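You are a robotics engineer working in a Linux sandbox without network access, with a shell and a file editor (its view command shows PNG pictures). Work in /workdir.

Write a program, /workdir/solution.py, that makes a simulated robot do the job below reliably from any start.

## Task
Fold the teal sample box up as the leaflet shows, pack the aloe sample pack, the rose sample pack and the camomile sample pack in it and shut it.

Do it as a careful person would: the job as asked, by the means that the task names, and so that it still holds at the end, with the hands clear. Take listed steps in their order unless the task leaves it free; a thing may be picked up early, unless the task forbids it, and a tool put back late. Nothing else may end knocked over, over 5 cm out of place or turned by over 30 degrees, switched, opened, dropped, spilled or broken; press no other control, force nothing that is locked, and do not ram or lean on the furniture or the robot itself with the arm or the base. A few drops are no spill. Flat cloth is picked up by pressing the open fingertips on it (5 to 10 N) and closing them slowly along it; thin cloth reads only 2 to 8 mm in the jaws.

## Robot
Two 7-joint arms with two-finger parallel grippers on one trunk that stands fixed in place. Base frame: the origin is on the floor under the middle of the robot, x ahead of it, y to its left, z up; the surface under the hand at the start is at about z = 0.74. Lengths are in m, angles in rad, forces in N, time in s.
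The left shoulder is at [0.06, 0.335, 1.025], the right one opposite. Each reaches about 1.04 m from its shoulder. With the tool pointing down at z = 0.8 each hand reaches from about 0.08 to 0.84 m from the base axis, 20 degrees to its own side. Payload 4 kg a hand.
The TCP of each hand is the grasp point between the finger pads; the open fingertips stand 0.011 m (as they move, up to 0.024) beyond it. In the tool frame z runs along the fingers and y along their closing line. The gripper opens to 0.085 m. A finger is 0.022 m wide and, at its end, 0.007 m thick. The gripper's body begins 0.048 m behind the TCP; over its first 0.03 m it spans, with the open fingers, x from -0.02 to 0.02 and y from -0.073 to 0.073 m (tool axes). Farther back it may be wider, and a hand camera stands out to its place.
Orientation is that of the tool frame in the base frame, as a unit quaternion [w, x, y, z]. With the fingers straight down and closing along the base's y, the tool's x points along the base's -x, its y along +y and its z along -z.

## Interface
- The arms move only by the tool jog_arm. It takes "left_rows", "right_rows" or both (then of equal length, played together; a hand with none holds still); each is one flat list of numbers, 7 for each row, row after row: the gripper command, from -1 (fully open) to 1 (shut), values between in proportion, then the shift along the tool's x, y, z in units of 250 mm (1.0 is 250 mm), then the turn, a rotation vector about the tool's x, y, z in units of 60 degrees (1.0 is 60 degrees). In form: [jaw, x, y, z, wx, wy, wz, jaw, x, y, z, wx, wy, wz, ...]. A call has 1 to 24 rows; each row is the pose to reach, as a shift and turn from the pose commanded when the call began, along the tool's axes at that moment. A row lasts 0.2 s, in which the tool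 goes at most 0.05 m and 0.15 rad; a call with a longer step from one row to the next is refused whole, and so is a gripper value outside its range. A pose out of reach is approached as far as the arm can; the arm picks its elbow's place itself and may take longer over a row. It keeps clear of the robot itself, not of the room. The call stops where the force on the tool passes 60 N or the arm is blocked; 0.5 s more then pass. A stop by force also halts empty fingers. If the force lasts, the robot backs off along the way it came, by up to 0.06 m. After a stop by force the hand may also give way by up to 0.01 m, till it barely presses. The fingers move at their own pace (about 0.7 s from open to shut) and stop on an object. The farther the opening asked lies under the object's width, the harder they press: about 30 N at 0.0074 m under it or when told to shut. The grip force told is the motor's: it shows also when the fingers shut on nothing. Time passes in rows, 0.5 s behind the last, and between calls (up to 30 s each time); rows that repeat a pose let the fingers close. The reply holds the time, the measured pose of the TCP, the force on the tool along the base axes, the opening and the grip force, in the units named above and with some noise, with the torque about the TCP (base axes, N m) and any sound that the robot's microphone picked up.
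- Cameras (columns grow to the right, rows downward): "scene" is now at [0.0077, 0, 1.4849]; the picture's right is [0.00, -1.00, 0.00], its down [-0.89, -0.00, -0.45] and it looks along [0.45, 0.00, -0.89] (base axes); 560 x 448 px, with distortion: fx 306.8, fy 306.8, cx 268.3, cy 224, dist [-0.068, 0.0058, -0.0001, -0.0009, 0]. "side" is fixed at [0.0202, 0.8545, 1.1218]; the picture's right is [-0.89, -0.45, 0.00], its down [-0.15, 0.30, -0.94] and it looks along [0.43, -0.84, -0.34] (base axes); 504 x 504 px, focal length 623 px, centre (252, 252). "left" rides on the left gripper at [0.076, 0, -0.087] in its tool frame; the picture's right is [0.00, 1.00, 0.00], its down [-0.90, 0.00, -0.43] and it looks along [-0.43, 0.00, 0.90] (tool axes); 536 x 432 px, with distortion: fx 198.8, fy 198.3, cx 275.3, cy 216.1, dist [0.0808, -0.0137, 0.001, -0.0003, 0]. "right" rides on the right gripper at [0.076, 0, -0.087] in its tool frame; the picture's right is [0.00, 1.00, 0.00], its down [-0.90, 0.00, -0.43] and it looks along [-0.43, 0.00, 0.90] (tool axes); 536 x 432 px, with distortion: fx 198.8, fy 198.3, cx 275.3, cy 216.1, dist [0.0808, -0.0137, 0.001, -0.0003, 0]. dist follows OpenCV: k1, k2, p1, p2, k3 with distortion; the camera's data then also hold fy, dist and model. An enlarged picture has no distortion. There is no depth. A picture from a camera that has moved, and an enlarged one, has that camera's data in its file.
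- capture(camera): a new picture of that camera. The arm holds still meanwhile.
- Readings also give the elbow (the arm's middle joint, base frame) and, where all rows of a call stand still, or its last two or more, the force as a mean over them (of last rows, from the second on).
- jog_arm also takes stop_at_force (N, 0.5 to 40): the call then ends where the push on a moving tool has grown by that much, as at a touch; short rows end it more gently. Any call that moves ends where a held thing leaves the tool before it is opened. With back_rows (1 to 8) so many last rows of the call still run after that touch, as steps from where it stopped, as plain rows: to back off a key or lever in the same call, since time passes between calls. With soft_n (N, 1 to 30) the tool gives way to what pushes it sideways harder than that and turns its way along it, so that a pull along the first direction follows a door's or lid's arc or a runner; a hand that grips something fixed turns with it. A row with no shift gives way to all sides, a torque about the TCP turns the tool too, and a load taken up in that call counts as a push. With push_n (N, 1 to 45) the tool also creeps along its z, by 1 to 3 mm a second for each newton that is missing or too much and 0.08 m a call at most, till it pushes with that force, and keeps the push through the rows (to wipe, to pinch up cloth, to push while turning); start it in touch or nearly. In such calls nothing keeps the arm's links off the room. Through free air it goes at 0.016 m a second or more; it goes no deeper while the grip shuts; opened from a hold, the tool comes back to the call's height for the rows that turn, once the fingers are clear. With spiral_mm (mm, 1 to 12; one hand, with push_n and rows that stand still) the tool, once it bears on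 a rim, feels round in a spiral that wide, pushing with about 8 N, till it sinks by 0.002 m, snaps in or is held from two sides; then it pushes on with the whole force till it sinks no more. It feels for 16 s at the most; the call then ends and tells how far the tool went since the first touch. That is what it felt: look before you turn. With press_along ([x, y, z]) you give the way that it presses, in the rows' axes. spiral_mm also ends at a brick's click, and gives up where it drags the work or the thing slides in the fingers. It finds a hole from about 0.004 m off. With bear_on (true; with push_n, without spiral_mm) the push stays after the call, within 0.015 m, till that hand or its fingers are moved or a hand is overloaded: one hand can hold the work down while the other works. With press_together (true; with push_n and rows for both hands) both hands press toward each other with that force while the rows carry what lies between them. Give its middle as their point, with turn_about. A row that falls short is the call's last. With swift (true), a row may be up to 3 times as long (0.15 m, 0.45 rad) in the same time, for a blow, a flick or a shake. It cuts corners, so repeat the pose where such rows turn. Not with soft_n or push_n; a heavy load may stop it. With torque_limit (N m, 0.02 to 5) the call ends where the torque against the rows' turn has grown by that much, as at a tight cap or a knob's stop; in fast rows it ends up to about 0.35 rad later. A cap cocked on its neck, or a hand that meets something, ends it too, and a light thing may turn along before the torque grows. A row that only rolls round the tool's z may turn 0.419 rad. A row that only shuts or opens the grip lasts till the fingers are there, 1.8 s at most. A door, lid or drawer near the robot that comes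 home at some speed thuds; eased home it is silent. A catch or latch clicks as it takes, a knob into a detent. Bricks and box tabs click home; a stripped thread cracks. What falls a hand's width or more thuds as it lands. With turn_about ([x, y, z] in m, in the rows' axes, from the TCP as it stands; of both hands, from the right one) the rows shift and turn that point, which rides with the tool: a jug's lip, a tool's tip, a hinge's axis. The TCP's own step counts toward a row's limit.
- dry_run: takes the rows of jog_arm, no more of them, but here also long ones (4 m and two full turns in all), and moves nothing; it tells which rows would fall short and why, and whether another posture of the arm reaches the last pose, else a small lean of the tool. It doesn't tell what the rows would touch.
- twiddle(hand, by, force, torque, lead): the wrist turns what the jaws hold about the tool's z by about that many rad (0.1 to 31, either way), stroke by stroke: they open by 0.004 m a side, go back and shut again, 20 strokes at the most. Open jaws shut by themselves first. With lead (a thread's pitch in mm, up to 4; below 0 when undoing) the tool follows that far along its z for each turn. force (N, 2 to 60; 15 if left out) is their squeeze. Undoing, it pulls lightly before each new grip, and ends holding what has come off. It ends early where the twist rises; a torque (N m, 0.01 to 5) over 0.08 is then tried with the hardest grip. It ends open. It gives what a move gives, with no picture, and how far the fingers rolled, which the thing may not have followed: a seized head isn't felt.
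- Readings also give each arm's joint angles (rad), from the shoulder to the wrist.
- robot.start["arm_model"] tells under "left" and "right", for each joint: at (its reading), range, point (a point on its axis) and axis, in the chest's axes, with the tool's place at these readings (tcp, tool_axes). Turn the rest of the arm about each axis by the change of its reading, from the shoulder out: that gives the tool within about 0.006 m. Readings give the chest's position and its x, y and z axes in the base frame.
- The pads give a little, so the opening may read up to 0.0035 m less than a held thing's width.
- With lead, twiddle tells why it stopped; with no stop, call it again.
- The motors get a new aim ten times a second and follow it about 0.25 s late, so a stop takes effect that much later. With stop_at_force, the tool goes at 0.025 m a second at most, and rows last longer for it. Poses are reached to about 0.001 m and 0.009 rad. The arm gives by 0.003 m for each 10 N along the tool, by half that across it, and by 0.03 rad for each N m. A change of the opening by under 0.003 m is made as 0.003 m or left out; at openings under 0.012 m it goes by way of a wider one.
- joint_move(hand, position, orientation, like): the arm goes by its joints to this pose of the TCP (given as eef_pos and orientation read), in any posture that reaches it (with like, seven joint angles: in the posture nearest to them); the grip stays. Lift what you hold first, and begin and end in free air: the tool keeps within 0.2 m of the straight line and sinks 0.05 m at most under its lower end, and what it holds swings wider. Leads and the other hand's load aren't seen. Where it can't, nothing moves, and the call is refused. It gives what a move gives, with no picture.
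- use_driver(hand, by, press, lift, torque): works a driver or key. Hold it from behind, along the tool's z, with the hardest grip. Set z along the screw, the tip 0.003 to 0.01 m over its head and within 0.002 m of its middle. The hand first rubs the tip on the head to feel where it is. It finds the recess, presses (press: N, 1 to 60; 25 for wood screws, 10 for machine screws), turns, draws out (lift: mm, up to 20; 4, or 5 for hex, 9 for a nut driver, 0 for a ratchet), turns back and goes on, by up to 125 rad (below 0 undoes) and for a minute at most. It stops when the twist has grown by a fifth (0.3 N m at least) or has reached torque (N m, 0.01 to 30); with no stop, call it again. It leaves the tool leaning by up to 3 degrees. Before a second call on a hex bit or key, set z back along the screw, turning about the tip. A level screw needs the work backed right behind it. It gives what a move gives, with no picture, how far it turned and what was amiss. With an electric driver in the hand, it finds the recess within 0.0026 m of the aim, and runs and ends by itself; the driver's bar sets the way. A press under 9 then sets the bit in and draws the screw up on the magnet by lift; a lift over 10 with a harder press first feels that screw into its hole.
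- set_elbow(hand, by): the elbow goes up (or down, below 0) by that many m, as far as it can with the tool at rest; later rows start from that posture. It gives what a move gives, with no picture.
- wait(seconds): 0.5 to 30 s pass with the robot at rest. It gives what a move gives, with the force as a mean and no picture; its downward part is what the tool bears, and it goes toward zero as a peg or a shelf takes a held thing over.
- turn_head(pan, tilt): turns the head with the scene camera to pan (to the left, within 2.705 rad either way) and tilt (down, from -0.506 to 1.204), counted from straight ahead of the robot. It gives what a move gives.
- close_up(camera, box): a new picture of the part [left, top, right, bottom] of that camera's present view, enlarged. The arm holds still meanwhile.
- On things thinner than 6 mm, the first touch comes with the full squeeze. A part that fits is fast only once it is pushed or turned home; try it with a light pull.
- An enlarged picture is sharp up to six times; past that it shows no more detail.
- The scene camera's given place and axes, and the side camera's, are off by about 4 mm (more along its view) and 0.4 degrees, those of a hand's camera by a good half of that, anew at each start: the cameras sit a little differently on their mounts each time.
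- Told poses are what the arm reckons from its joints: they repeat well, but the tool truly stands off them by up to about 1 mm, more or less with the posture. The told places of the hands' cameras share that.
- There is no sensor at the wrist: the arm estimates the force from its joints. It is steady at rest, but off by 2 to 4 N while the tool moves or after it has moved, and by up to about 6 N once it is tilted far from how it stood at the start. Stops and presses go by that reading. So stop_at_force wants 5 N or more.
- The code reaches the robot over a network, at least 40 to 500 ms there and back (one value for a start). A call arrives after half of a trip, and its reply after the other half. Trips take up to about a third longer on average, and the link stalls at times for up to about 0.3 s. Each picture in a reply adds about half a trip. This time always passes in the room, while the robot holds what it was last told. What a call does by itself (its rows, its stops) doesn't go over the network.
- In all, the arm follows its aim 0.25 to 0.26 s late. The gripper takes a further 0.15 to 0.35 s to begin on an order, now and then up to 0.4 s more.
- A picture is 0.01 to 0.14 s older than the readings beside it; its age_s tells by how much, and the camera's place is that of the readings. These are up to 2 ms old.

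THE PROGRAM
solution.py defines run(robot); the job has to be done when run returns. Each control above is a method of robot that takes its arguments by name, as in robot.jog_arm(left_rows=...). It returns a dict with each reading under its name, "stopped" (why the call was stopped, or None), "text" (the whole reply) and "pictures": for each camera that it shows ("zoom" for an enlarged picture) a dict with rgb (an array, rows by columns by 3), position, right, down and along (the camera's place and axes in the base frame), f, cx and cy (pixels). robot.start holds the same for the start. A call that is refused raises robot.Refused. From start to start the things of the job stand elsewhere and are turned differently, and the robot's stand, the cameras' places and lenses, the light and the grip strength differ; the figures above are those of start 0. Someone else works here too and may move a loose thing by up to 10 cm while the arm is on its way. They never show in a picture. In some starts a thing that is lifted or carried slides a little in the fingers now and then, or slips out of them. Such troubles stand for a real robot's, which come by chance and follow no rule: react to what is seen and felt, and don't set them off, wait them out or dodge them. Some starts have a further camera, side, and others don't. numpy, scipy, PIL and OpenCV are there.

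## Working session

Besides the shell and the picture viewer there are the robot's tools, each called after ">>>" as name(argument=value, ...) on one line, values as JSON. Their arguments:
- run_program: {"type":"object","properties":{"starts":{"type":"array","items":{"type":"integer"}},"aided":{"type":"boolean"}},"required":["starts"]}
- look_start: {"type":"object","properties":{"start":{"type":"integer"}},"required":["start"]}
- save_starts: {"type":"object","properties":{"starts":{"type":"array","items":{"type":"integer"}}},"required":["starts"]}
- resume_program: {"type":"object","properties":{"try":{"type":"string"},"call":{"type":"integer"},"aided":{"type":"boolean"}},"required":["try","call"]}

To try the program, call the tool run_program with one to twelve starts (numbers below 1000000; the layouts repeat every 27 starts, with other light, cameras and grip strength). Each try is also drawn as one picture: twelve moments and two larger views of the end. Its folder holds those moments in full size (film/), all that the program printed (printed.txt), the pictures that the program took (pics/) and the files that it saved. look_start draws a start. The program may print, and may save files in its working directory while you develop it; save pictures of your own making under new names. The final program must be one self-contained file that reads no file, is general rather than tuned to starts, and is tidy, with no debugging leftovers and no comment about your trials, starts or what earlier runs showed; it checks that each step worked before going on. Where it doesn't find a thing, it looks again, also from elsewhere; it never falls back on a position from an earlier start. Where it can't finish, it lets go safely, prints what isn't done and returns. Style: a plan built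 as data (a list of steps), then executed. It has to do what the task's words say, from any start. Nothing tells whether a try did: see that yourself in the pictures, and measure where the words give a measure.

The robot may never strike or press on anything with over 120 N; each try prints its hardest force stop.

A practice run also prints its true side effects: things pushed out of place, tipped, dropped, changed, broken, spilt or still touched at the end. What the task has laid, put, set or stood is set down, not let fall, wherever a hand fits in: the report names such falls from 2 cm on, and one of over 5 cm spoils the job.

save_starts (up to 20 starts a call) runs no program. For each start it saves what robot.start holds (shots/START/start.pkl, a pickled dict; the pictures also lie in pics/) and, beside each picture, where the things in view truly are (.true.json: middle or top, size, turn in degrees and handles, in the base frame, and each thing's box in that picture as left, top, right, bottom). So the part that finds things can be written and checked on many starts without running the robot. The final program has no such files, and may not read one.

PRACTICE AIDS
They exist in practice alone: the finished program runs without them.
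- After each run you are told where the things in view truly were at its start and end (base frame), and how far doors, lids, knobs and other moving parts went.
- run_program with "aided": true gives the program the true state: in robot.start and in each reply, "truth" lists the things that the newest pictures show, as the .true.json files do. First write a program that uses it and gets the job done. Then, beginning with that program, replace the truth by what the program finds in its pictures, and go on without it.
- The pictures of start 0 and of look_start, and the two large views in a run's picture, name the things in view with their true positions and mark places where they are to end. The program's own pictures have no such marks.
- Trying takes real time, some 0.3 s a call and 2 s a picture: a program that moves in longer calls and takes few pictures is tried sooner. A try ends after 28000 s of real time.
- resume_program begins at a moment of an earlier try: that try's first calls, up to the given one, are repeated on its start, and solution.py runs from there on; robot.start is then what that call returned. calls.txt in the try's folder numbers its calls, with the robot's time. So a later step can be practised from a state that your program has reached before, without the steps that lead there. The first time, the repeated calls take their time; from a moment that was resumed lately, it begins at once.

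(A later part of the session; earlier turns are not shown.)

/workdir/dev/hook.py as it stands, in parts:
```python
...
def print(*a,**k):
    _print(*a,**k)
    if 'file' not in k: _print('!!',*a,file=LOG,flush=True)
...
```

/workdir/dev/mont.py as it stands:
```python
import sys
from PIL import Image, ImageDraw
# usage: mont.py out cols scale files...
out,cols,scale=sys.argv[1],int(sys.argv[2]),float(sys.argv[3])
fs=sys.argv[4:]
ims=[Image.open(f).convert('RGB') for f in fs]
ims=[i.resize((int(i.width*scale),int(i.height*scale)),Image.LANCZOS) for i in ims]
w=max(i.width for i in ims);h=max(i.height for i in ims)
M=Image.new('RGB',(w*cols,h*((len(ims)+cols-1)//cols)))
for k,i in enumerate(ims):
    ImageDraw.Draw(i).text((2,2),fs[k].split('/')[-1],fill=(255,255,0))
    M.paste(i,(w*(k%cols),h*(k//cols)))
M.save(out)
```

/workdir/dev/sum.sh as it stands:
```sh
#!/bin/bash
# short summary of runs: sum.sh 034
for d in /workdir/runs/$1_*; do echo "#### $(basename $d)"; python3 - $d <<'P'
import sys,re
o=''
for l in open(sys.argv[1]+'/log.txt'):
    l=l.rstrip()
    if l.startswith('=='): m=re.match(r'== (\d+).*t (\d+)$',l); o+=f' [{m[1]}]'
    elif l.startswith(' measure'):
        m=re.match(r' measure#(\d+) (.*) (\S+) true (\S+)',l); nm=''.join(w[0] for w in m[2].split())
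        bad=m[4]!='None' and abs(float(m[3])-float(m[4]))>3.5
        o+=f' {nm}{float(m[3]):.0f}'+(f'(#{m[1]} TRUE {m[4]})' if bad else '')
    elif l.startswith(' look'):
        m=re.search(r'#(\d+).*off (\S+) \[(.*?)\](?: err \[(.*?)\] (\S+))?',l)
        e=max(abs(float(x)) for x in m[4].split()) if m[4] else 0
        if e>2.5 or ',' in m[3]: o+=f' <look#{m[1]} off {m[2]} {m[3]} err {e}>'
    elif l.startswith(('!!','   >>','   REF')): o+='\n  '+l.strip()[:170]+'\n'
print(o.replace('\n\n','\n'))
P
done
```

>>> run_program(starts=[24,3,20], aided=true)

```text
start 24: the program ran to its end; ended at 394 s after 172 calls; force stops 0; side effects: none; picture: runs/034_start24/film.png
truly, at the start (base frame, m): teal sample box middle [0.353, 0.048, 0.741], turned -26.0 degrees; aloe sample pack middle [0.264, -0.233, 0.752], turned -111.0 degrees; teal sample box inside top [0.354, 0.05, 0.743], turned -26.0 degrees; rose sample pack middle [0.405, -0.225, 0.752], turned -88.0 degrees; camomile sample pack middle [0.534, -0.215, 0.752], turned -108.0 degrees; sample box leaflet middle [0.718, 0.127, 0.873], turned -100.0 degrees; teal sample box right back ear middle [0.514, 0.094, 0.741], turned to 0.0 degrees (shut 90.0, open 0.0); teal sample box right side middle [0.467, -0.006, 0.741], turned to 0.0 degrees (shut 90.0, open 0.0); teal sample box right lid wing middle [0.553, 0.197, 0.741], turned to 0.0 degrees (shut 90.0, open 0.0); teal sample box back wall middle [0.401, 0.148, 0.741], turned to -0.0 degrees (shut 90.0, open 0.0); teal sample box lid middle [0.447, 0.244, 0.741], turned to 0.0 degrees (shut 90.0, open 0.0); teal sample box right front ear middle [0.418, -0.108, 0.741], turned to -0.0 degrees (shut 90.0, open 0.0); teal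 sample box front wall middle [0.305, -0.052, 0.741], turned to -0.0 degrees (shut 90.0, open 0.0); teal sample box lid flap middle [0.49, 0.336, 0.741], turned to 0.0 degrees (shut 90.0, open 0.0); teal sample box left back ear middle [0.287, 0.202, 0.741], turned to 0.0 degrees (shut 90.0, open 0.0); teal sample box wall top middle [0.293, -0.078, 0.741], turned to -0.0 degrees (shut 90.0, open 0.0)
truly, at the end (base frame, m): teal sample box middle [0.43, 0.123, 0.742], turned 0.0 degrees; aloe sample pack middle [0.264, -0.233, 0.752], turned -111.0 degrees; teal sample box inside top [0.43, 0.124, 0.743], turned 0.0 degrees; rose sample pack middle [0.405, -0.225, 0.752], turned -88.0 degrees; camomile sample pack middle [0.534, -0.215, 0.752], turned -108.0 degrees; teal sample box lid flap middle [0.429, 0.441, 0.742], turned to 0.0 degrees (shut 90.0, open 0.0); teal sample box wall top middle [0.431, 0.039, 0.791], turned to 78.8 degrees (shut 90.0, open 0.0); teal sample box lid middle [0.43, 0.34, 0.741], turned to 0.0 degrees (shut 90.0, open 0.0); teal sample box front wall middle [0.431, 0.036, 0.766], turned to 89.5 degrees (shut 90.0, open 0.0); teal sample box inner wall middle [0.431, 0.043, 0.768], turned to 100.2 degrees (shut 90.0, open 0.0); teal sample box right lid wing middle [0.546, 0.343, 0.742], turned to 1.2 degrees (shut 90.0, open 0.0); teal sample box left lid wing middle [0.314, 0.343, 0.742], turned to 1.1 degrees (shut 90.0, open 0.0); teal sample box left front ear middle [0.358, 0.039, 0.767], turned to 89.6 degrees (shut 90.0, open 0.0); teal sample box right front ear middle [0.503, 0.039, 0.766], turned to 89.6 degrees (shut 90.0, open 0.0); teal sample box back wall middle [0.43, 0.234, 0.742], turned to -0.0 degrees (shut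 90.0, open 0.0); teal sample box right back ear middle [0.541, 0.232, 0.766], turned to -20.6 degrees (shut 90.0, open 0.0)
truly, parts that move: teal sample box right back ear turns from 90 (shut) to 0 (open) degrees: 0 at the start, -38.6 to 0.1 on the way, -20.6 at the end; teal sample box right side turns from 90 (shut) to 0 (open) degrees: 0 at the start, 0 to 148.5 on the way, 89.7 at the end; teal sample box right lid wing turns from 90 (shut) to 0 (open) degrees: 0 at the start, 0 to 1.2 on the way, 1.2 at the end; teal sample box back wall turns from 90 (shut) to 0 (open) degrees: -0 at the start, -0 to 4.7 on the way, -0 at the end; teal sample box lid turns from 90 (shut) to 0 (open) degrees: 0 at the start, 0 to 1.3 on the way, 0 at the end; teal sample box right front ear turns from 90 (shut) to 0 (open) degrees: -0 at the start, -38.6 to 149 on the way, 89.6 at the end; teal sample box front wall turns from 90 (shut) to 0 (open) degrees: -0 at the start, -0 to 90.6 on the way, 89.5 at the end; teal sample box lid flap turns from 90 (shut) to 0 (open) degrees: 0 at the start, 0 to 0 on the way, 0 at the end
Not right yet: slide the blank to the bench's edge
Not right yet: fold the near side up
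Not right yet: roll the inner wall over the ears
Not right yet: roll the inner wall over the ears
Not right yet: roll the inner wall over the ears
Not right yet: roll the inner wall over the ears
NOT DONE 7 roll the inner wall over the ears

start 3: the program ran to its end; ended at 191 s after 148 calls; force stops 0; side effects: none; picture: runs/034_start3/film.png
truly, at the start (base frame, m): teal sample box middle [0.511, 0.306, 0.741], turned 25.0 degrees; aloe sample pack middle [0.348, -0.114, 0.752], turned -91.0 degrees; teal sample box inside top [0.51, 0.308, 0.743], turned 25.0 degrees; rose sample pack middle [0.433, -0.08, 0.752], turned -70.0 degrees; camomile sample pack middle [0.597, 0.004, 0.752], turned -125.0 degrees; teal sample box back wall middle [0.464, 0.407, 0.741], turned to -0.0 degrees (shut 90.0, open 0.0); teal sample box right back ear middle [0.579, 0.459, 0.741], turned to 0.0 degrees (shut 90.0, open 0.0); teal sample box left back ear middle [0.35, 0.354, 0.741], turned to 0.0 degrees (shut 90.0, open 0.0); teal sample box lid middle [0.42, 0.503, 0.741], turned to 0.0 degrees (shut 90.0, open 0.0); teal sample box right side middle [0.626, 0.359, 0.741], turned to 0.0 degrees (shut 90.0, open 0.0); teal sample box left side middle [0.396, 0.253, 0.741], turned to 0.0 degrees (shut 90.0, open 0.0); teal sample box left front ear middle [0.444, 0.151, 0.741], turned to -0.0 degrees (shut 90.0, open 0.0); teal sample box right lid wing middle [0.524, 0.555, 0.741], turned to 0.0 degrees (shut 90.0, open 0.0); teal sample box left lid wing middle [0.313, 0.457, 0.741], turned to 0.0 degrees (shut 90.0, open 0.0); teal sample box front wall middle [0.558, 0.205, 0.741], turned to -0.0 degrees (shut 90.0, open 0.0); teal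 sample box wall top middle [0.569, 0.18, 0.741], turned to -0.0 degrees (shut 90.0, open 0.0)
truly, at the end (base frame, m): teal sample box middle [0.44, 0.223, 0.742], turned 2.0 degrees; aloe sample pack middle [0.348, -0.114, 0.752], turned -91.0 degrees; teal sample box inside top [0.44, 0.224, 0.743], turned 2.0 degrees; rose sample pack middle [0.433, -0.08, 0.752], turned -70.0 degrees; camomile sample pack middle [0.597, 0.004, 0.752], turned -125.0 degrees; teal sample box lid middle [0.433, 0.44, 0.741], turned to 0.0 degrees (shut 90.0, open 0.0); teal sample box lid flap middle [0.429, 0.541, 0.742], turned to 0.0 degrees (shut 90.0, open 0.0); teal sample box left lid wing middle [0.317, 0.439, 0.742], turned to 0.1 degrees (shut 90.0, open 0.0); teal sample box back wall middle [0.436, 0.334, 0.742], turned to -0.0 degrees (shut 90.0, open 0.0); teal sample box right lid wing middle [0.549, 0.447, 0.742], turned to 0.1 degrees (shut 90.0, open 0.0); teal sample box left back ear middle [0.31, 0.329, 0.742], turned to 0.0 degrees (shut 90.0, open 0.0); teal sample box right back ear middle [0.562, 0.337, 0.742], turned to 0.0 degrees (shut 90.0, open 0.0); teal sample box inner wall middle [0.445, 0.056, 0.742], turned to -0.0 degrees (shut 90.0, open 0.0); teal sample box wall top middle [0.444, 0.084, 0.742], turned to -0.0 degrees (shut 90.0, open 0.0); teal sample box left side middle [0.314, 0.219, 0.742], turned to 0.0 degrees (shut 90.0, open 0.0); teal sample box front wall middle [0.443, 0.111, 0.742], turned to 0.0 degrees (shut 90.0, open 0.0)
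truly, parts that move: teal sample box back wall turns from 90 (shut) to 0 (open) degrees: -0 at the start, -0 to -0 on the way, -0 at the end; teal sample box right back ear turns from 90 (shut) to 0 (open) degrees: 0 at the start, 0 to 0 on the way, 0 at the end; teal sample box left back ear turns from 90 (shut) to 0 (open) degrees: 0 at the start, 0 to 0 on the way, 0 at the end; teal sample box lid turns from 90 (shut) to 0 (open) degrees: 0 at the start, 0 to 0 on the way, 0 at the end; teal sample box right side turns from 90 (shut) to 0 (open) degrees: 0 at the start, 0 to 0 on the way, 0 at the end; teal sample box left side turns from 90 (shut) to 0 (open) degrees: 0 at the start, 0 to 0 on the way, 0 at the end; teal sample box left front ear turns from 90 (shut) to 0 (open) degrees: -0 at the start, -0 to -0 on the way, 0 at the end; teal sample box right lid wing turns from 90 (shut) to 0 (open) degrees: 0 at the start, 0 to 0.1 on the way, 0.1 at the end
Not right yet: slide the blank to the bench's edge
Not right yet: slide the blank to the bench's edge
Not right yet: slide the blank to the bench's edge
Not right yet: slide the blank to the bench's edge
NOT DONE 1 slide the blank to the bench's edge

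start 20: the program ran to its end; ended at 544 s after 271 calls; force stops 0; side effects: none; picture: runs/034_start20/film.png
truly, at the start (base frame, m): teal sample box middle [0.571, 0.116, 0.741], turned -23.0 degrees; aloe sample pack middle [0.476, -0.241, 0.752], turned -92.0 degrees; teal sample box inside top [0.572, 0.118, 0.743], turned -23.0 degrees; rose sample pack middle [0.561, -0.184, 0.752], turned -96.0 degrees; camomile sample pack middle [0.726, -0.132, 0.752], turned -76.0 degrees; teal sample box left back ear middle [0.499, 0.268, 0.741], turned to 0.0 degrees (shut 90.0, open 0.0); teal sample box left side middle [0.455, 0.166, 0.741], turned to 0.0 degrees (shut 90.0, open 0.0); teal sample box back wall middle [0.615, 0.219, 0.741], turned to -0.0 degrees (shut 90.0, open 0.0); teal sample box left lid wing middle [0.552, 0.365, 0.741], turned to 0.0 degrees (shut 90.0, open 0.0); teal sample box left front ear middle [0.411, 0.063, 0.741], turned to -0.0 degrees (shut 90.0, open 0.0); teal sample box lid middle [0.657, 0.316, 0.741], turned to 0.0 degrees (shut 90.0, open 0.0); teal sample box front wall middle [0.527, 0.014, 0.741], turned to -0.0 degrees (shut 90.0, open 0.0); teal sample box wall top middle [0.517, -0.012, 0.741], turned to -0.0 degrees (shut 90.0, open 0.0); teal sample box right back ear middle [0.731, 0.168, 0.741], turned to 0.0 degrees (shut 90.0, open 0.0); teal sample box right side middle [0.687, 0.067, 0.741], turned to 0.0 degrees (shut 90.0, open 0.0); teal sample box inner wall middle [0.506, -0.037, 0.741], turned to -0.0 degrees (shut 90.0, open 0.0)
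truly, at the end (base frame, m): teal sample box middle [0.492, 0.123, 0.741], turned 0.0 degrees; aloe sample pack middle [0.462, 0.084, 0.754]; teal sample box inside top [0.492, 0.125, 0.743], turned 0.0 degrees; rose sample pack middle [0.462, 0.161, 0.754]; camomile sample pack middle [0.548, 0.12, 0.754]; teal sample box wall top middle [0.491, 0.039, 0.791], turned to 83.9 degrees (shut 90.0, open 0.0); teal sample box front wall middle [0.491, 0.036, 0.766], turned to 89.4 degrees (shut 90.0, open 0.0); teal sample box inner wall middle [0.491, 0.043, 0.767], turned to 95.2 degrees (shut 90.0, open 0.0); teal sample box lid flap middle [0.491, 0.048, 0.767], turned to 86.2 degrees (shut 90.0, open 0.0); teal sample box back wall middle [0.493, 0.211, 0.766], turned to 87.5 degrees (shut 90.0, open 0.0); teal sample box left front ear middle [0.419, 0.04, 0.766], turned to 89.6 degrees (shut 90.0, open 0.0); teal sample box right front ear middle [0.564, 0.039, 0.766], turned to 89.6 degrees (shut 90.0, open 0.0); teal sample box left back ear middle [0.419, 0.207, 0.766], turned to 89.4 degrees (shut 90.0, open 0.0); teal sample box right back ear middle [0.567, 0.206, 0.766], turned to 89.4 degrees (shut 90.0, open 0.0); teal sample box lid middle [0.492, 0.13, 0.789], turned to 93.5 degrees (shut 90.0, open 0.0); teal sample box right lid wing middle [0.587, 0.126, 0.77], turned to 97.5 degrees (shut 90.0, open 0.0)
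truly, parts that move: teal sample box left back ear turns from 90 (shut) to 0 (open) degrees: 0 at the start, -27.9 to 166.8 on the way, 89.4 at the end; teal sample box left side turns from 90 (shut) to 0 (open) degrees: 0 at the start, 0 to 146.9 on the way, 89.5 at the end; teal sample box back wall turns from 90 (shut) to 0 (open) degrees: -0 at the start, -0.1 to 90.7 on the way, 87.5 at the end; teal sample box left lid wing turns from 90 (shut) to 0 (open) degrees: 0 at the start, -0.3 to 161 on the way, 91.3 at the end; teal sample box left front ear turns from 90 (shut) to 0 (open) degrees: -0 at the start, -27.9 to 145.9 on the way, 89.6 at the end; teal sample box lid turns from 90 (shut) to 0 (open) degrees: 0 at the start, -2.3 to 93.5 on the way, 93.5 at the end; teal sample box front wall turns from 90 (shut) to 0 (open) degrees: -0 at the start, -0 to 90.5 on the way, 89.4 at the end; teal sample box wall top turns from 90 (shut) to 0 (open) degrees: -0 at the start, -0 to 98.2 on the way, 83.9 at the end
Not right yet: roll the inner wall over the ears
Not right yet: roll the inner wall over the ears
Not right yet: roll the inner wall over the ears
Not right yet: crease the far wing
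done to 21
```

```bash
cd /workdir && dev/sum.sh 034; grep "look#" runs/034_start3/log.txt | head -24 | cut -c1-100; for s in 3 24 20; do python3 -c "
import json;print(json.loads(open('runs/034_start$s/states.txt').readlines()[1].split(' ',2)[2])['bench_edge'])"; done; sed -n '/== 7/,/== 9/p' runs/034_start20/log.txt | cut -c1-150
```

```text
#### 034_start20
 [0] [1] [2] ns86 nfe-14 nbe-13 [3] fs58
  >> ['stopped in row 2 (right hand): the held thing left the tool; the commanded pose is now the measured one']
 fs79 ffe-24(#81 TRUE -13.2) fbe-16 [4] nfe-22(#88 TRUE -14.0) nfe96(#93 TRUE 78.0) [5] ffe-15 ffe80 [6] <look#109 off 6.0 0.93 err 4.5> fw50 [7]
  !! Not right yet: roll the inner wall over the ears
  !! Not right yet: roll the inner wall over the ears
  !! Not right yet: roll the inner wall over the ears
 [8]
  >> ['heard: click, click']
 [9] [10] nbe-12 nbe95 [11] fbe-15 fbe94 [12] bw37 [13] fw62(#175 TRUE 58.5) [14] nw58 [15] bw-0 nw90 [16] bw-0 fw88
  !! Not right yet: crease the far wing
 bw0 fw98 [17] bw34 f48 [18] [19] [20] [21] bw36 <look#270 off 5.6 0.86 err 2.8> l98(#271 TRUE 93.5)
  !! done to 21

#### 034_start24
 [0] [1]
  !! Not right yet: slide the blank to the bench's edge
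 [2] ns70 nfe-10 nbe6(#68 TRUE -11.1)
  !! Not right yet: fold the near side up
 ns91 nfe-23 nbe-20 [3] fs58
  >> ['stopped in row 3 (right hand): the held thing left the tool; the commanded pose is now the measured one']
 fs86 ffe-25(#111 TRUE -20.7) fbe-22 [4] nfe-24 nfe82 [5] ffe-22 ffe81 [6] <look#141 off 7.1 0.86 err 5.6> fw51 [7]
  !! Not right yet: roll the inner wall over the ears
  !! Not right yet: roll the inner wall over the ears
  !! Not right yet: roll the inner wall over the ears
  !! Not right yet: roll the inner wall over the ears
  !! NOT DONE 7 roll the inner wall over the ears

#### 034_start3
 [0] [1] <look#19 off 108.9 0.08, 0.97, 0.9 err 0.5> <look#27 off 102.5 0.1, 0.98, 0.9 err 0.3> <look#35 off 97.7 0.12, 0.98, 0.91 err 0.6> <look#43 off 94.1 0.12, 0.99, 0.91 err 0.3> <look#51 off 92.1 0.12, 0.99, 0.91 err 0.3> <look#59 off 89.9 0.13, 0.99, 0.9 err 0.3>
  !! Not right yet: slide the blank to the bench's edge
  !! Not right yet: slide the blank to the bench's edge
  !! Not right yet: slide the blank to the bench's edge
  !! Not right yet: slide the blank to the bench's edge
  !! NOT DONE 1 slide the blank to the bench's edge

 look#14 [511.  305.8  24.9] off 0.1 [0.93] err [-0.  -0.2] -0.1 
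 look#19 [502.5 309.7  20. ] off 108.9 [0.08, 0.97, 0.9] err [-0.5 -0.3] 0.0 
 look#22 [502.8 309.3  20. ] off 0.6 [0.9] err [-0.2  0.3] -0.0 
 look#27 [499.1 309.7  18.6] off 102.5 [0.1, 0.98, 0.9] err [ 0.1 -0.3] -0.4 
 look#30 [499.  309.4  18.6] off 0.5 [0.91] err [ 0.  -0.6] 0.6 
 look#35 [496.3 309.4  17.7] off 97.7 [0.12, 0.98, 0.91] err [ 0.3 -0.6] -0.3 
 look#38 [496.4 309.   17.6] off 0.4 [0.91] err [-0.6  0. ] -0.4 
 look#43 [494.2 309.3  16.9] off 94.1 [0.12, 0.99, 0.91] err [0.2 0.3] -0.1 
 look#46 [494.3 308.9  16.9] off 0.4 [0.91] err [-0.7 -0.1] -0.1 
 look#51 [493.1 309.3  16.5] off 92.1 [0.12, 0.99, 0.91] err [0.1 0.3] 0.5 
 look#54 [493.  308.8  16.5] off 0.6 [0.91] err [-0.  -0.2] 0.5 
 look#59 [491.7 309.1  16.1] off 89.9 [0.13, 0.99, 0.9] err [-0.3  0.1] 0.1 
 look#62 [491.6 308.7  16.2] off 0.4 [0.92] err [-0.4 -0.3] 0.2 
 look#65 [453.9 233.9   5.1] off 35.3 [0.94] err [-0.1 -0.1] 0.1 
 look#67 [441.7 223.9   2.5] off 13.9 [0.94] err [-0.3 -0.1] 0.5 
 look#70 [440.3 221.7   2.3] off 2.9 [0.92] err [ 0.3 -0.3] 0.3 
 look#73 [440.3 221.8   2.3] off 12.5 [0.93] err [-0.7 -0.2] 0.3 
 look#75 [440.3 221.8   2.3] off 12.5 [0.93] err [-0.7 -0.2] 0.3 
 look#77 [440.3 221.8   2.3] off 12.5 [0.94] err [-0.7 -0.2] 0.3 
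 look#79 [440.  222.3   2.1] off 11.5 [0.93] err [-0.  -0.7] 0.1 
 look#81 [440.1 222.5   2. ] off 0.5 [0.92] err [ 0.1 -0.5] -0.0 
 look#83 [440.1 222.5   2. ] off 0.1 [0.92] err [ 0.1 -0.5] -0.0 
 look#86 [440.3 222.6   2. ] off 11.6 [0.93] err [ 0.3 -0.4] 0.0 
 look#88 [440.2 222.6   2. ] off 11.5 [0.93] err [ 0.2 -0.4] -0.0 
[293.9521173044534, 0.0]
[195.4017617437368, 0.0]
[345.2151789064777, 0.0]
== 7 roll the inner wall over the ears call 112 t 177
  go#113 t179 l [96.6 52.1 36.4] F[ 0 -1  2] g2.7/18 | r [  -0.4 -157.7   74.5] F[ 1  1 -3] g42.0/0 q[-0.5  1.2 -0.9  1.9 -0.4  0.4  0.5]
  go#114 t182 l [97.2 54.  36.4] F[0 1 2] g3.2/18 | r [  0.5 -88.8  66.4] F[ 0 -1 -3] g42.8/2 q[-0.3  1.1 -0.9  1.8 -0.5  0.3  0.4]
  go#115 t187 l [96.7 52.6 36.1] F[-1  1  1] g3.2/18 | r [  0.8 -78.1  52.6] F[1 0 7] g20.0/8 q[ 0.7  0.8  0.1  1.4 -0.2  0.8 -0.5]
  go#116 t189 l [96.4 52.1 36. ] F[-1 -1  1] g3.2/18 | r [  1.9 -73.2  35.3] F[1 2 6] g28.8/2 q[ 0.8  0.9  0.1  1.4 -0.1  0.9 -0.6]
  go#117 t192 l [95.5 50.1 36.2] F[-3 -4  2] g3.2/18 | r [  0.8 -79.6  34.2] F[2 5 4] g20.8/20 q[ 0.8  0.9  0.1  1.4 -0.2  0.9 -0.6]
  go#118 t194 l [97.  52.5 36.2] F[-1 -1  2] g3.2/18 | r [  0.1 -82.1 126.9] F[1 3 0] g36.0/0 q[ 0.8  0.8  0.2  1.3 -0.1  1.1 -0.6]
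!! Not right yet: roll the inner wall over the ears
  go#119 t197 l [96.7 51.9 36.1] F[-2 -1  2] g2.7/17 | r [   0.4 -157.4   75.6] F[ 3  1 -2] g42.0/0 q[-0.4  1.1 -0.8  1.9 -0.8  0.4  0.8]
  go#120 t200 l [97.  53.3 36.3] F[-1  2  3] g3.2/18 | r [  0.5 -88.5  66.1] F[ 0 -2 -2] g42.8/1 q[-0.2  1.1 -0.8  1.8 -0.8  0.3  0.6]
  go#121 t205 l [96.9 53.4 36.2] F[-1  2  3] g3.2/18 | r [  0.8 -78.   51.8] F[1 1 5] g18.0/4 q[ 0.8  0.8  0.2  1.4 -0.3  0.8 -0.4]
  go#122 t206 l [96.6 52.3 36. ] F[-2  1  2] g3.2/18 | r [  0.5 -71.8  33.3] F[2 4 5] g29.5/1 q[ 0.9  0.9  0.3  1.3 -0.3  0.9 -0.5]
  go#123 t209 l [95.8 50.5 36.1] F[-1 -4  3] g2.7/18 | r [  0.4 -80.2  33. ] F[3 8 3] g18.0/19 q[ 0.8  0.9  0.3  1.4 -0.3  0.9 -0.5]
  go#124 t212 l [96.9 52.5 36. ] F[ 0 -2  2] g2.7/18 | r [ -1.  -81.9 125.8] F[0 3 0] g35.5/0 q[ 0.9  0.8  0.3  1.3 -0.2  1.1 -0.5]
!! Not right yet: roll the inner wall over the ears
  go#125 t215 l [96.8 52.2 36. ] F[0 0 2] g2.7/18 | r [  -0.8 -157.5   75.4] F[ 2  2 -2] g41.5/0 q[-0.4  1.1 -0.7  1.9 -0.9  0.5  0.9]
  go#126 t218 l [97.1 53.2 36.1] F[1 2 3] g3.2/18 | r [ -0.  -88.3  67. ] F[ 2 -3 -2] g42.5/2 q[-0.2  1.  -0.7  1.8 -1.   0.4  0.8]
  go#127 t223 l [96.8 52.9 36.1] F[0 1 2] g3.2/18 | r [  0.1 -78.6  51.6] F[-1 -2  7] g18.0/8 q[ 0.8  0.9  0.3  1.4 -0.4  0.8 -0.4]
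  go#128 t225 l [96.5 51.9 36. ] F[-1 -2  1] g3.2/18 | r [ -0.3 -73.8  32. ] F[1 3 2] g27.2/2 q[ 0.9  0.9  0.3  1.4 -0.3  0.9 -0.5]
  go#129 t227 l [96.2 50.8 36. ] F[-1 -5  0] g3.2/18 | r [ -0.2 -82.1  32.8] F[0 4 2] g13.2/16 q[ 0.9  0.9  0.3  1.4 -0.3  0.9 -0.5]
  go#130 t230 l [96.5 52.1 35.9] F[ 0 -1  0] g2.7/18 | r [ -0.4 -81.1 127.3] F[1 3 1] g36.0/0 q[ 0.9  0.8  0.4  1.3 -0.3  1.1 -0.5]
!! Not right yet: roll the inner wall over the ears
  go#131 t232 l [96.5 51.9 35.9] F[ 0 -2 -1] g2.7/18 | r [  -0.3 -157.2   74.7] F[ 4  0 -2] g42.0/0 q[-0.3  1.1 -0.6  1.9 -1.1  0.6  1. ]
  go#132 t235 l [97.1 53.3 36.1] F[1 0 0] g3.2/18 | r [  0.2 -88.7  67. ] F[ 1  1 -2] g42.8/1 q[-0.1  1.  -0.6  1.8 -1.1  0.4  0.9]
  go#133 t241 l [96.6 52.5 35.9] F[ 0 -1  1] g3.2/19 | r [ -0.2 -79.5  48.8] F[ 2 -1  2] g16.5/1 q[ 0.9  0.9  0.3  1.4 -0.4  0.9 -0.3]
  go#134 t242 l [96.5 52.  35.9] F[ 0 -2  1] g2.7/18 | r [ -0.7 -73.8  32.1] F[1 3 2] g29.3/0 q[ 0.9  0.9  0.4  1.4 -0.4  0.9 -0.4]
  go#135 t244 l [96.8 52.3 35.9] F[2 0 1] g2.7/18 | r [ -0.1 -82.2  33.3] F[0 2 3] g9.2/23 q[ 0.9  0.9  0.4  1.4 -0.4  0.9 -0.4]
== 8 click the tabs home call 135 t 244
  go#136 t247 l [96.6 52.1 35.8] F[ 0 -2  3] g2.7/18 | r [ -0.2 -82.  126.4] F[1 3 0] g36.5/0 q[ 0.9  0.8  0.4  1.3 -0.3  1.1 -0.5]
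  go#137 t248 l [96.6 52.1 35.8] F[ 1 -2  3] g2.7/18 | r [ -0.2 -81.8  87.9] F[1 1 3] g0.0/17 q[ 0.9  0.8  0.4  1.3 -0.4  1.  -0.4]
   >> ['heard: click, click']
  go#138 t252 l [96.6 52.1 35.8] F[ 1 -2  3] g2.7/18 | r [ -0.3 -81.8  87.9] F[1 2 0] g0.0/17 q[ 0.9  0.8  0.4  1.3 -0.4  1.  -0.4]
  go#139 t254 l [ 96.5  51.1 130.7] F[ 1 -1 -1] g36.0/0 q[-0.6  1.1 -1.2  1.5  0.5  1.   1.1] | r [ -0.3 -81.7  87.9] F[1 3 0] g0.0/17
  go#140 t257 l [  0.1 158.6 143.5] F[ 0 -1 -2] g0.0/18 q[-0.6  0.7 -0.8  1.8  0.1  0.8 -0.1] | r [ -0.2 -81.8  87.9] F[1 3 0] g0.0/16
== 9 make room for the lid call 140 t 257
```

View /workdir/runs/034_start20/film.png

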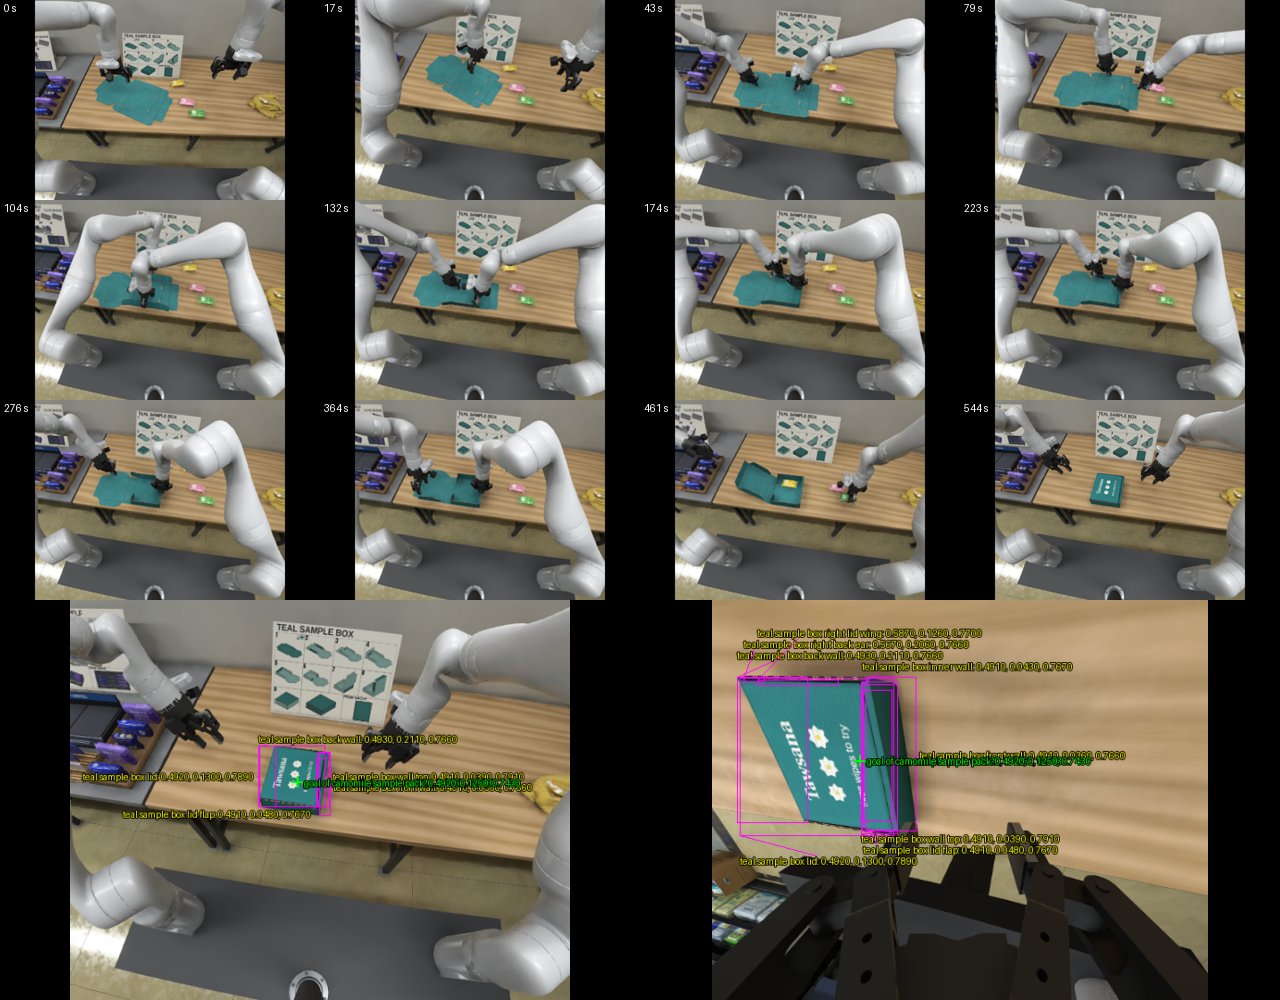

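```bash
cd /workdir && grep "go#" runs/034_start3/log.txt | sed -n '4,9p;28,38p' | sed 's/ q\[[^]]*\]//g' | cut -c1-150; sed -n '/== 6/,$p' runs/034_start24/log.txt | sed 's/ q\[[^]]*\]//g'| cut -c1-220 | head -44; python3 dev/mont.py /tmp/m.png 3 1 runs/034_start3/v014.jpg runs/034_start3/v019.jpg runs/034_start3/v073.jpg runs/034_start24/v141.jpg runs/034_start24/v144.jpg runs/034_start20/v093.jpg; ls runs/034_start24/film | head -20
```

```text
  go#13 t35 l [ 19.6 221.5  67.9] F[-1 -1  0] g0.0/19 | r [ 14.7 -44.9  69.7] F[ 2  0 -1] g0.0/24
  go#15 t37 l [ 19.6 220.8  26. ] F[-4 -1 16] g0.0/19 | r [ 14.5 -45.3  29.2] F[0 0 5] g0.0/23
  go#16 t39 l [ 18.5 221.8  26.1] F[-6  0 14] g0.0/19 | r [ 23.3 -42.6  29.5] F[2 1 4] g0.0/23
  go#20 t42 l [ 27.1 221.3  90.3] F[-1 -1  0] g0.0/19 | r [-63.8 -27.   94.6] F[0 1 0] g0.0/24
  go#21 t44 l [ 19.9 221.   67.5] F[-1  1 -1] g0.0/19 | r [ 14.8 -44.   70.9] F[ 1  2 -1] g0.0/24
  go#23 t46 l [ 19.9 221.   26.1] F[-3  0 14] g0.0/19 | r [ 15.  -44.3  29.4] F[0 0 3] g0.0/24
  go#61 t90 l [ 19.5 220.8  67.7] F[-1  0  1] g0.0/19 | r [ 15.8 -44.5  70.2] F[1 2 0] g0.0/24
  go#63 t92 l [ 20.4 220.9  26.2] F[-4  0 13] g0.0/19 | r [ 16.2 -44.9  29.5] F[-1 -1  4] g0.0/23
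  go#64 t94 l [ 22.2 226.1  26.2] F[-1  6 14] g0.0/19 | r [ 21.5 -42.   29.4] F[2 4 5] g0.0/23
  go#66 t96 l [ 19.8 213.8  26.2] F[ 0  6 15] g0.0/19 | r [ -3.  -53.4  29.5] F[4 1 5] g0.0/23
  go#68 t99 l [ 17.2 207.7  89.9] F[-1 -1  0] g0.0/20 | r [-18.1 -54.2  94. ] F[0 2 0] g0.0/24
  go#69 t100 l [ 19.7 221.4  67.2] F[0 0 1] g0.0/20 | r [ 19.9 -43.5  68.5] F[0 1 0] g0.0/24
  go#71 t102 l [ 20.1 221.3  26.1] F[-4 -2 15] g0.0/19 | r [ 19.9 -43.3  29.3] F[-1 -1  9] g0.0/23
  go#72 t104 l [ 19.4 221.   26.1] F[-6 -2 16] g0.0/18 | r [ 23.7 -42.9  29.4] F[4 2 6] g0.0/23
  go#74 t106 l [ 19.7 221.1  26.2] F[-5 -3 15] g0.0/19 | r [ 13.9 -42.   29.4] F[4 1 6] g0.0/23
  go#76 t108 l [ 20.2 221.2  26.1] F[-7 -2 16] g0.0/19 | r [  4.4 -41.2  29.2] F[ 5 -1  6] g0.0/24
  go#78 t110 l [ 21.7 221.9  25.9] F[-7 -2 16] g0.0/19 | r [ -4.7 -39.6  29.3] F[3 1 5] g0.0/22
== 6 fold the front wall up call 129 t 257
  go#130 t261 l [ 11.4  71.5 114.8] F[0 2 0] g0.0/18 | r [ -20.  -179.8  132. ] F[ 1 -2  2] g0.0/18
  go#131 t265 l [102.2  52.3 106.8] F[-1  2  2] g44.4/0 | r [ -19.9 -179.8  132.1] F[ 1 -1  1] g0.0/18
 look#132 [334.7 122.    0.3] off 0.7 [0.94] err [-0.3 -0. ] 0.3 far side 84/82, far back ear -27/-21, near front ear 82/80, far front ear 81/81, near side 81/84
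  go#133 t268 l [101.6  52.6  36.4] F[0 2 2] g44.4/0 | r [ -19.4 -180.1  132.1] F[ 1 -1  1] g0.0/18
  go#134 t270 l [101.8  53.   36.5] F[0 2 3] g2.8/17 | r [ -19.4 -180.1  132. ] F[ 1 -1  1] g0.0/18
  go#135 t273 l [197.5  51.7  36.4] F[-1  1  4] g2.8/17 | r [ -19.4 -180.1  132.1] F[ 1 -1  1] g0.0/18
 look#136 [431.2 121.5   0.2] off 1.3 [0.94] err [ 1.2 -0.5] 0.2 far side 91/90, far back ear -27/-21, near front ear 82/80, far front ear 81/81
  go#137 t277 l [100.5  57.   60.7] F[-1  1 -1] g2.8/17 | r [   0.2 -230.9  121.3] F[ 1 -1  2] g0.0/18
  go#138 t279 l [100.6  57.2  60.8] F[0 2 0] g3.2/17 | r [  -0.3 -203.8   47.5] F[ 2 -2  1] g0.0/17
  go#139 t282 l [101.   52.5  39.8] F[ 0  3 10] g3.2/16 | r [  -0.2 -169.    78.8] F[ 1 -3  0] g0.0/12
  go#140 t287 l [101.2  52.1  38.1] F[1 2 6] g3.2/17 | r [ -0.5 -96.4 111.5] F[ 0 -1  1] g0.0/18
 look#141 [436.6 123.    1. ] off 7.1 [0.86] err [5.6 2. ] 1.0 inner wall 9/5, wall top 9/6, far side 93/91, far back ear -27/-21, front wall 88/89, near front ear 90/90, far front ear 90/90, near side 81/84
  go#142 t294 l [96.9 51.6 35.8] F[2 3 4] g3.2/17 | r [  0.9 -53.5  60.9] F[-1  2 10] g0.0/17
  go#143 t297 l [95.8 50.4 35.6] F[0 2 6] g2.8/17 | r [  -0.2 -147.3  134.6] F[1 1 0] g0.0/17
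 measure#144 front wall 51.0 true 50.8
== 7 roll the inner wall over the ears call 144 t 297
  go#145 t301 l [95.8 50.2 35.6] F[0 2 6] g2.8/17 | r [  -0.2 -158.    74.7] F[ 1 -1  4] g42.4/0
  go#146 t304 l [96.2 51.5 35.6] F[1 5 5] g3.2/17 | r [ -0.5 -89.1  66.4] F[ 1 -4  2] g43.3/2
  go#147 t310 l [96.  51.7 35.6] F[1 5 4] g3.2/17 | r [  0.2 -77.6  53.2] F[-1 -1  8] g20.0/7
  go#148 t312 l [95.9 50.2 35.6] F[0 4 4] g3.2/17 | r [  0.3 -72.8  34.6] F[ 1 -2  5] g30.4/3
  go#149 t315 l [95.2 47.8 35.7] F[0 0 4] g3.2/17 | r [  0.2 -79.6  33.9] F[2 4 2] g23.9/19
  go#150 t318 l [96.5 50.8 35.5] F[2 3 5] g3.2/17 | r [ -0.1 -82.8 126.7] F[0 0 0] g36.4/0
!! Not right yet: roll the inner wall over the ears
  go#151 t321 l [96.  49.9 35.5] F[2 1 4] g2.8/17 | r [   0.4 -157.6   75.1] F[ 2 -2  4] g42.4/0
  go#152 t324 l [96.6 51.4 35.5] F[1 5 4] g3.2/17 | r [ -0.3 -88.7  66. ] F[ 2 -5  1] g43.3/1
  go#153 t330 l [96.1 51.2 35.4] F[2 5 3] g3.2/17 | r [ -0.2 -78.5  51.6] F[ 0 -3  6] g18.8/5
  go#154 t332 l [95.8 50.  35.5] F[1 3 2] g3.2/17 | r [ -0.1 -72.7  33.7] F[0 0 4] g30.0/2
  go#155 t335 l [95.5 48.3 35.4] F[0 0 3] g2.8/17 | r [  0.3 -81.   33.5] F[1 3 4] g20.4/19
  go#156 t338 l [96.  50.2 35.4] F[-1  1  2] g3.2/17 | r [  0.1 -82.3 127.2] F[1 0 0] g36.4/0
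!! Not right yet: roll the inner wall over the ears
  go#157 t341 l [95.8 50.  35.4] F[0 0 1] g2.8/17 | r [   0.1 -157.7   75.2] F[ 2 -2  3] g42.4/0
  go#158 t344 l [96.6 51.4 35.5] F[0 4 2] g3.2/17 | r [ -0.2 -89.2  66.3] F[ 1 -3  2] g43.3/1
  go#159 t350 l [96.4 51.4 35.4] F[1 5 2] g3.2/17 | r [  0.2 -79.5  50.5] F[ 1 -3  5] g17.6/8
  go#160 t352 l [96.  50.  35.4] F[1 3 2] g3.2/17 | r [  0.1 -73.6  33.1] F[0 0 2] g30.0/1
  go#161 t355 l [95.4 49.  35.3] F[0 2 4] g2.8/17 | r [  0.  -81.9  33.2] F[2 2 1] g16.4/15
  go#162 t358 l [96.  50.3 35.3] F[1 3 2] g2.8/17 | r [ -0.1 -82.3 127.5] F[ 0 -1  0] g36.0/0
!! Not right yet: roll the inner wall over the ears
  go#163 t361 l [96.  50.  35.3] F[1 3 2] g2.8/17 | r [  -1.1 -157.    75. ] F[ 2 -2  2] g42.0/0
  go#164 t364 l [96.5 51.3 35.3] F[2 5 2] g3.2/17 | r [ -0.5 -88.7  66.1] F[ 1 -5  3] g42.8/1
  go#165 t370 l [96.4 51.3 35.3] F[2 5 2] g3.2/17 | r [  0.1 -78.9  51. ] F[ 0 -4  4] g17.2/6
  go#166 t372 l [95.7 50.  35.3] F[1 3 1] g3.2/17 | r [ -0.2 -73.8  32.9] F[ 0 -1  2] g29.5/1
  go#167 t375 l [95.7 50.2 35.3] F[-1  3  1] g2.8/18 | r [  0.7 -82.6  33.4] F[ 0 -2  3] g11.2/13
  go#168 t378 l [96.  50.  35.3] F[1 3 2] g2.8/17 | r [ -0.2 -82.1 127.5] F[0 0 0] g35.6/0
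00_0s.png
01_28s.png
02_44s.png
03_69s.png
04_90s.png
05_111s.png
06_146s.png
07_172s.png
08_219s.png
09_273s.png
10_321s.png
11_394s.png
```

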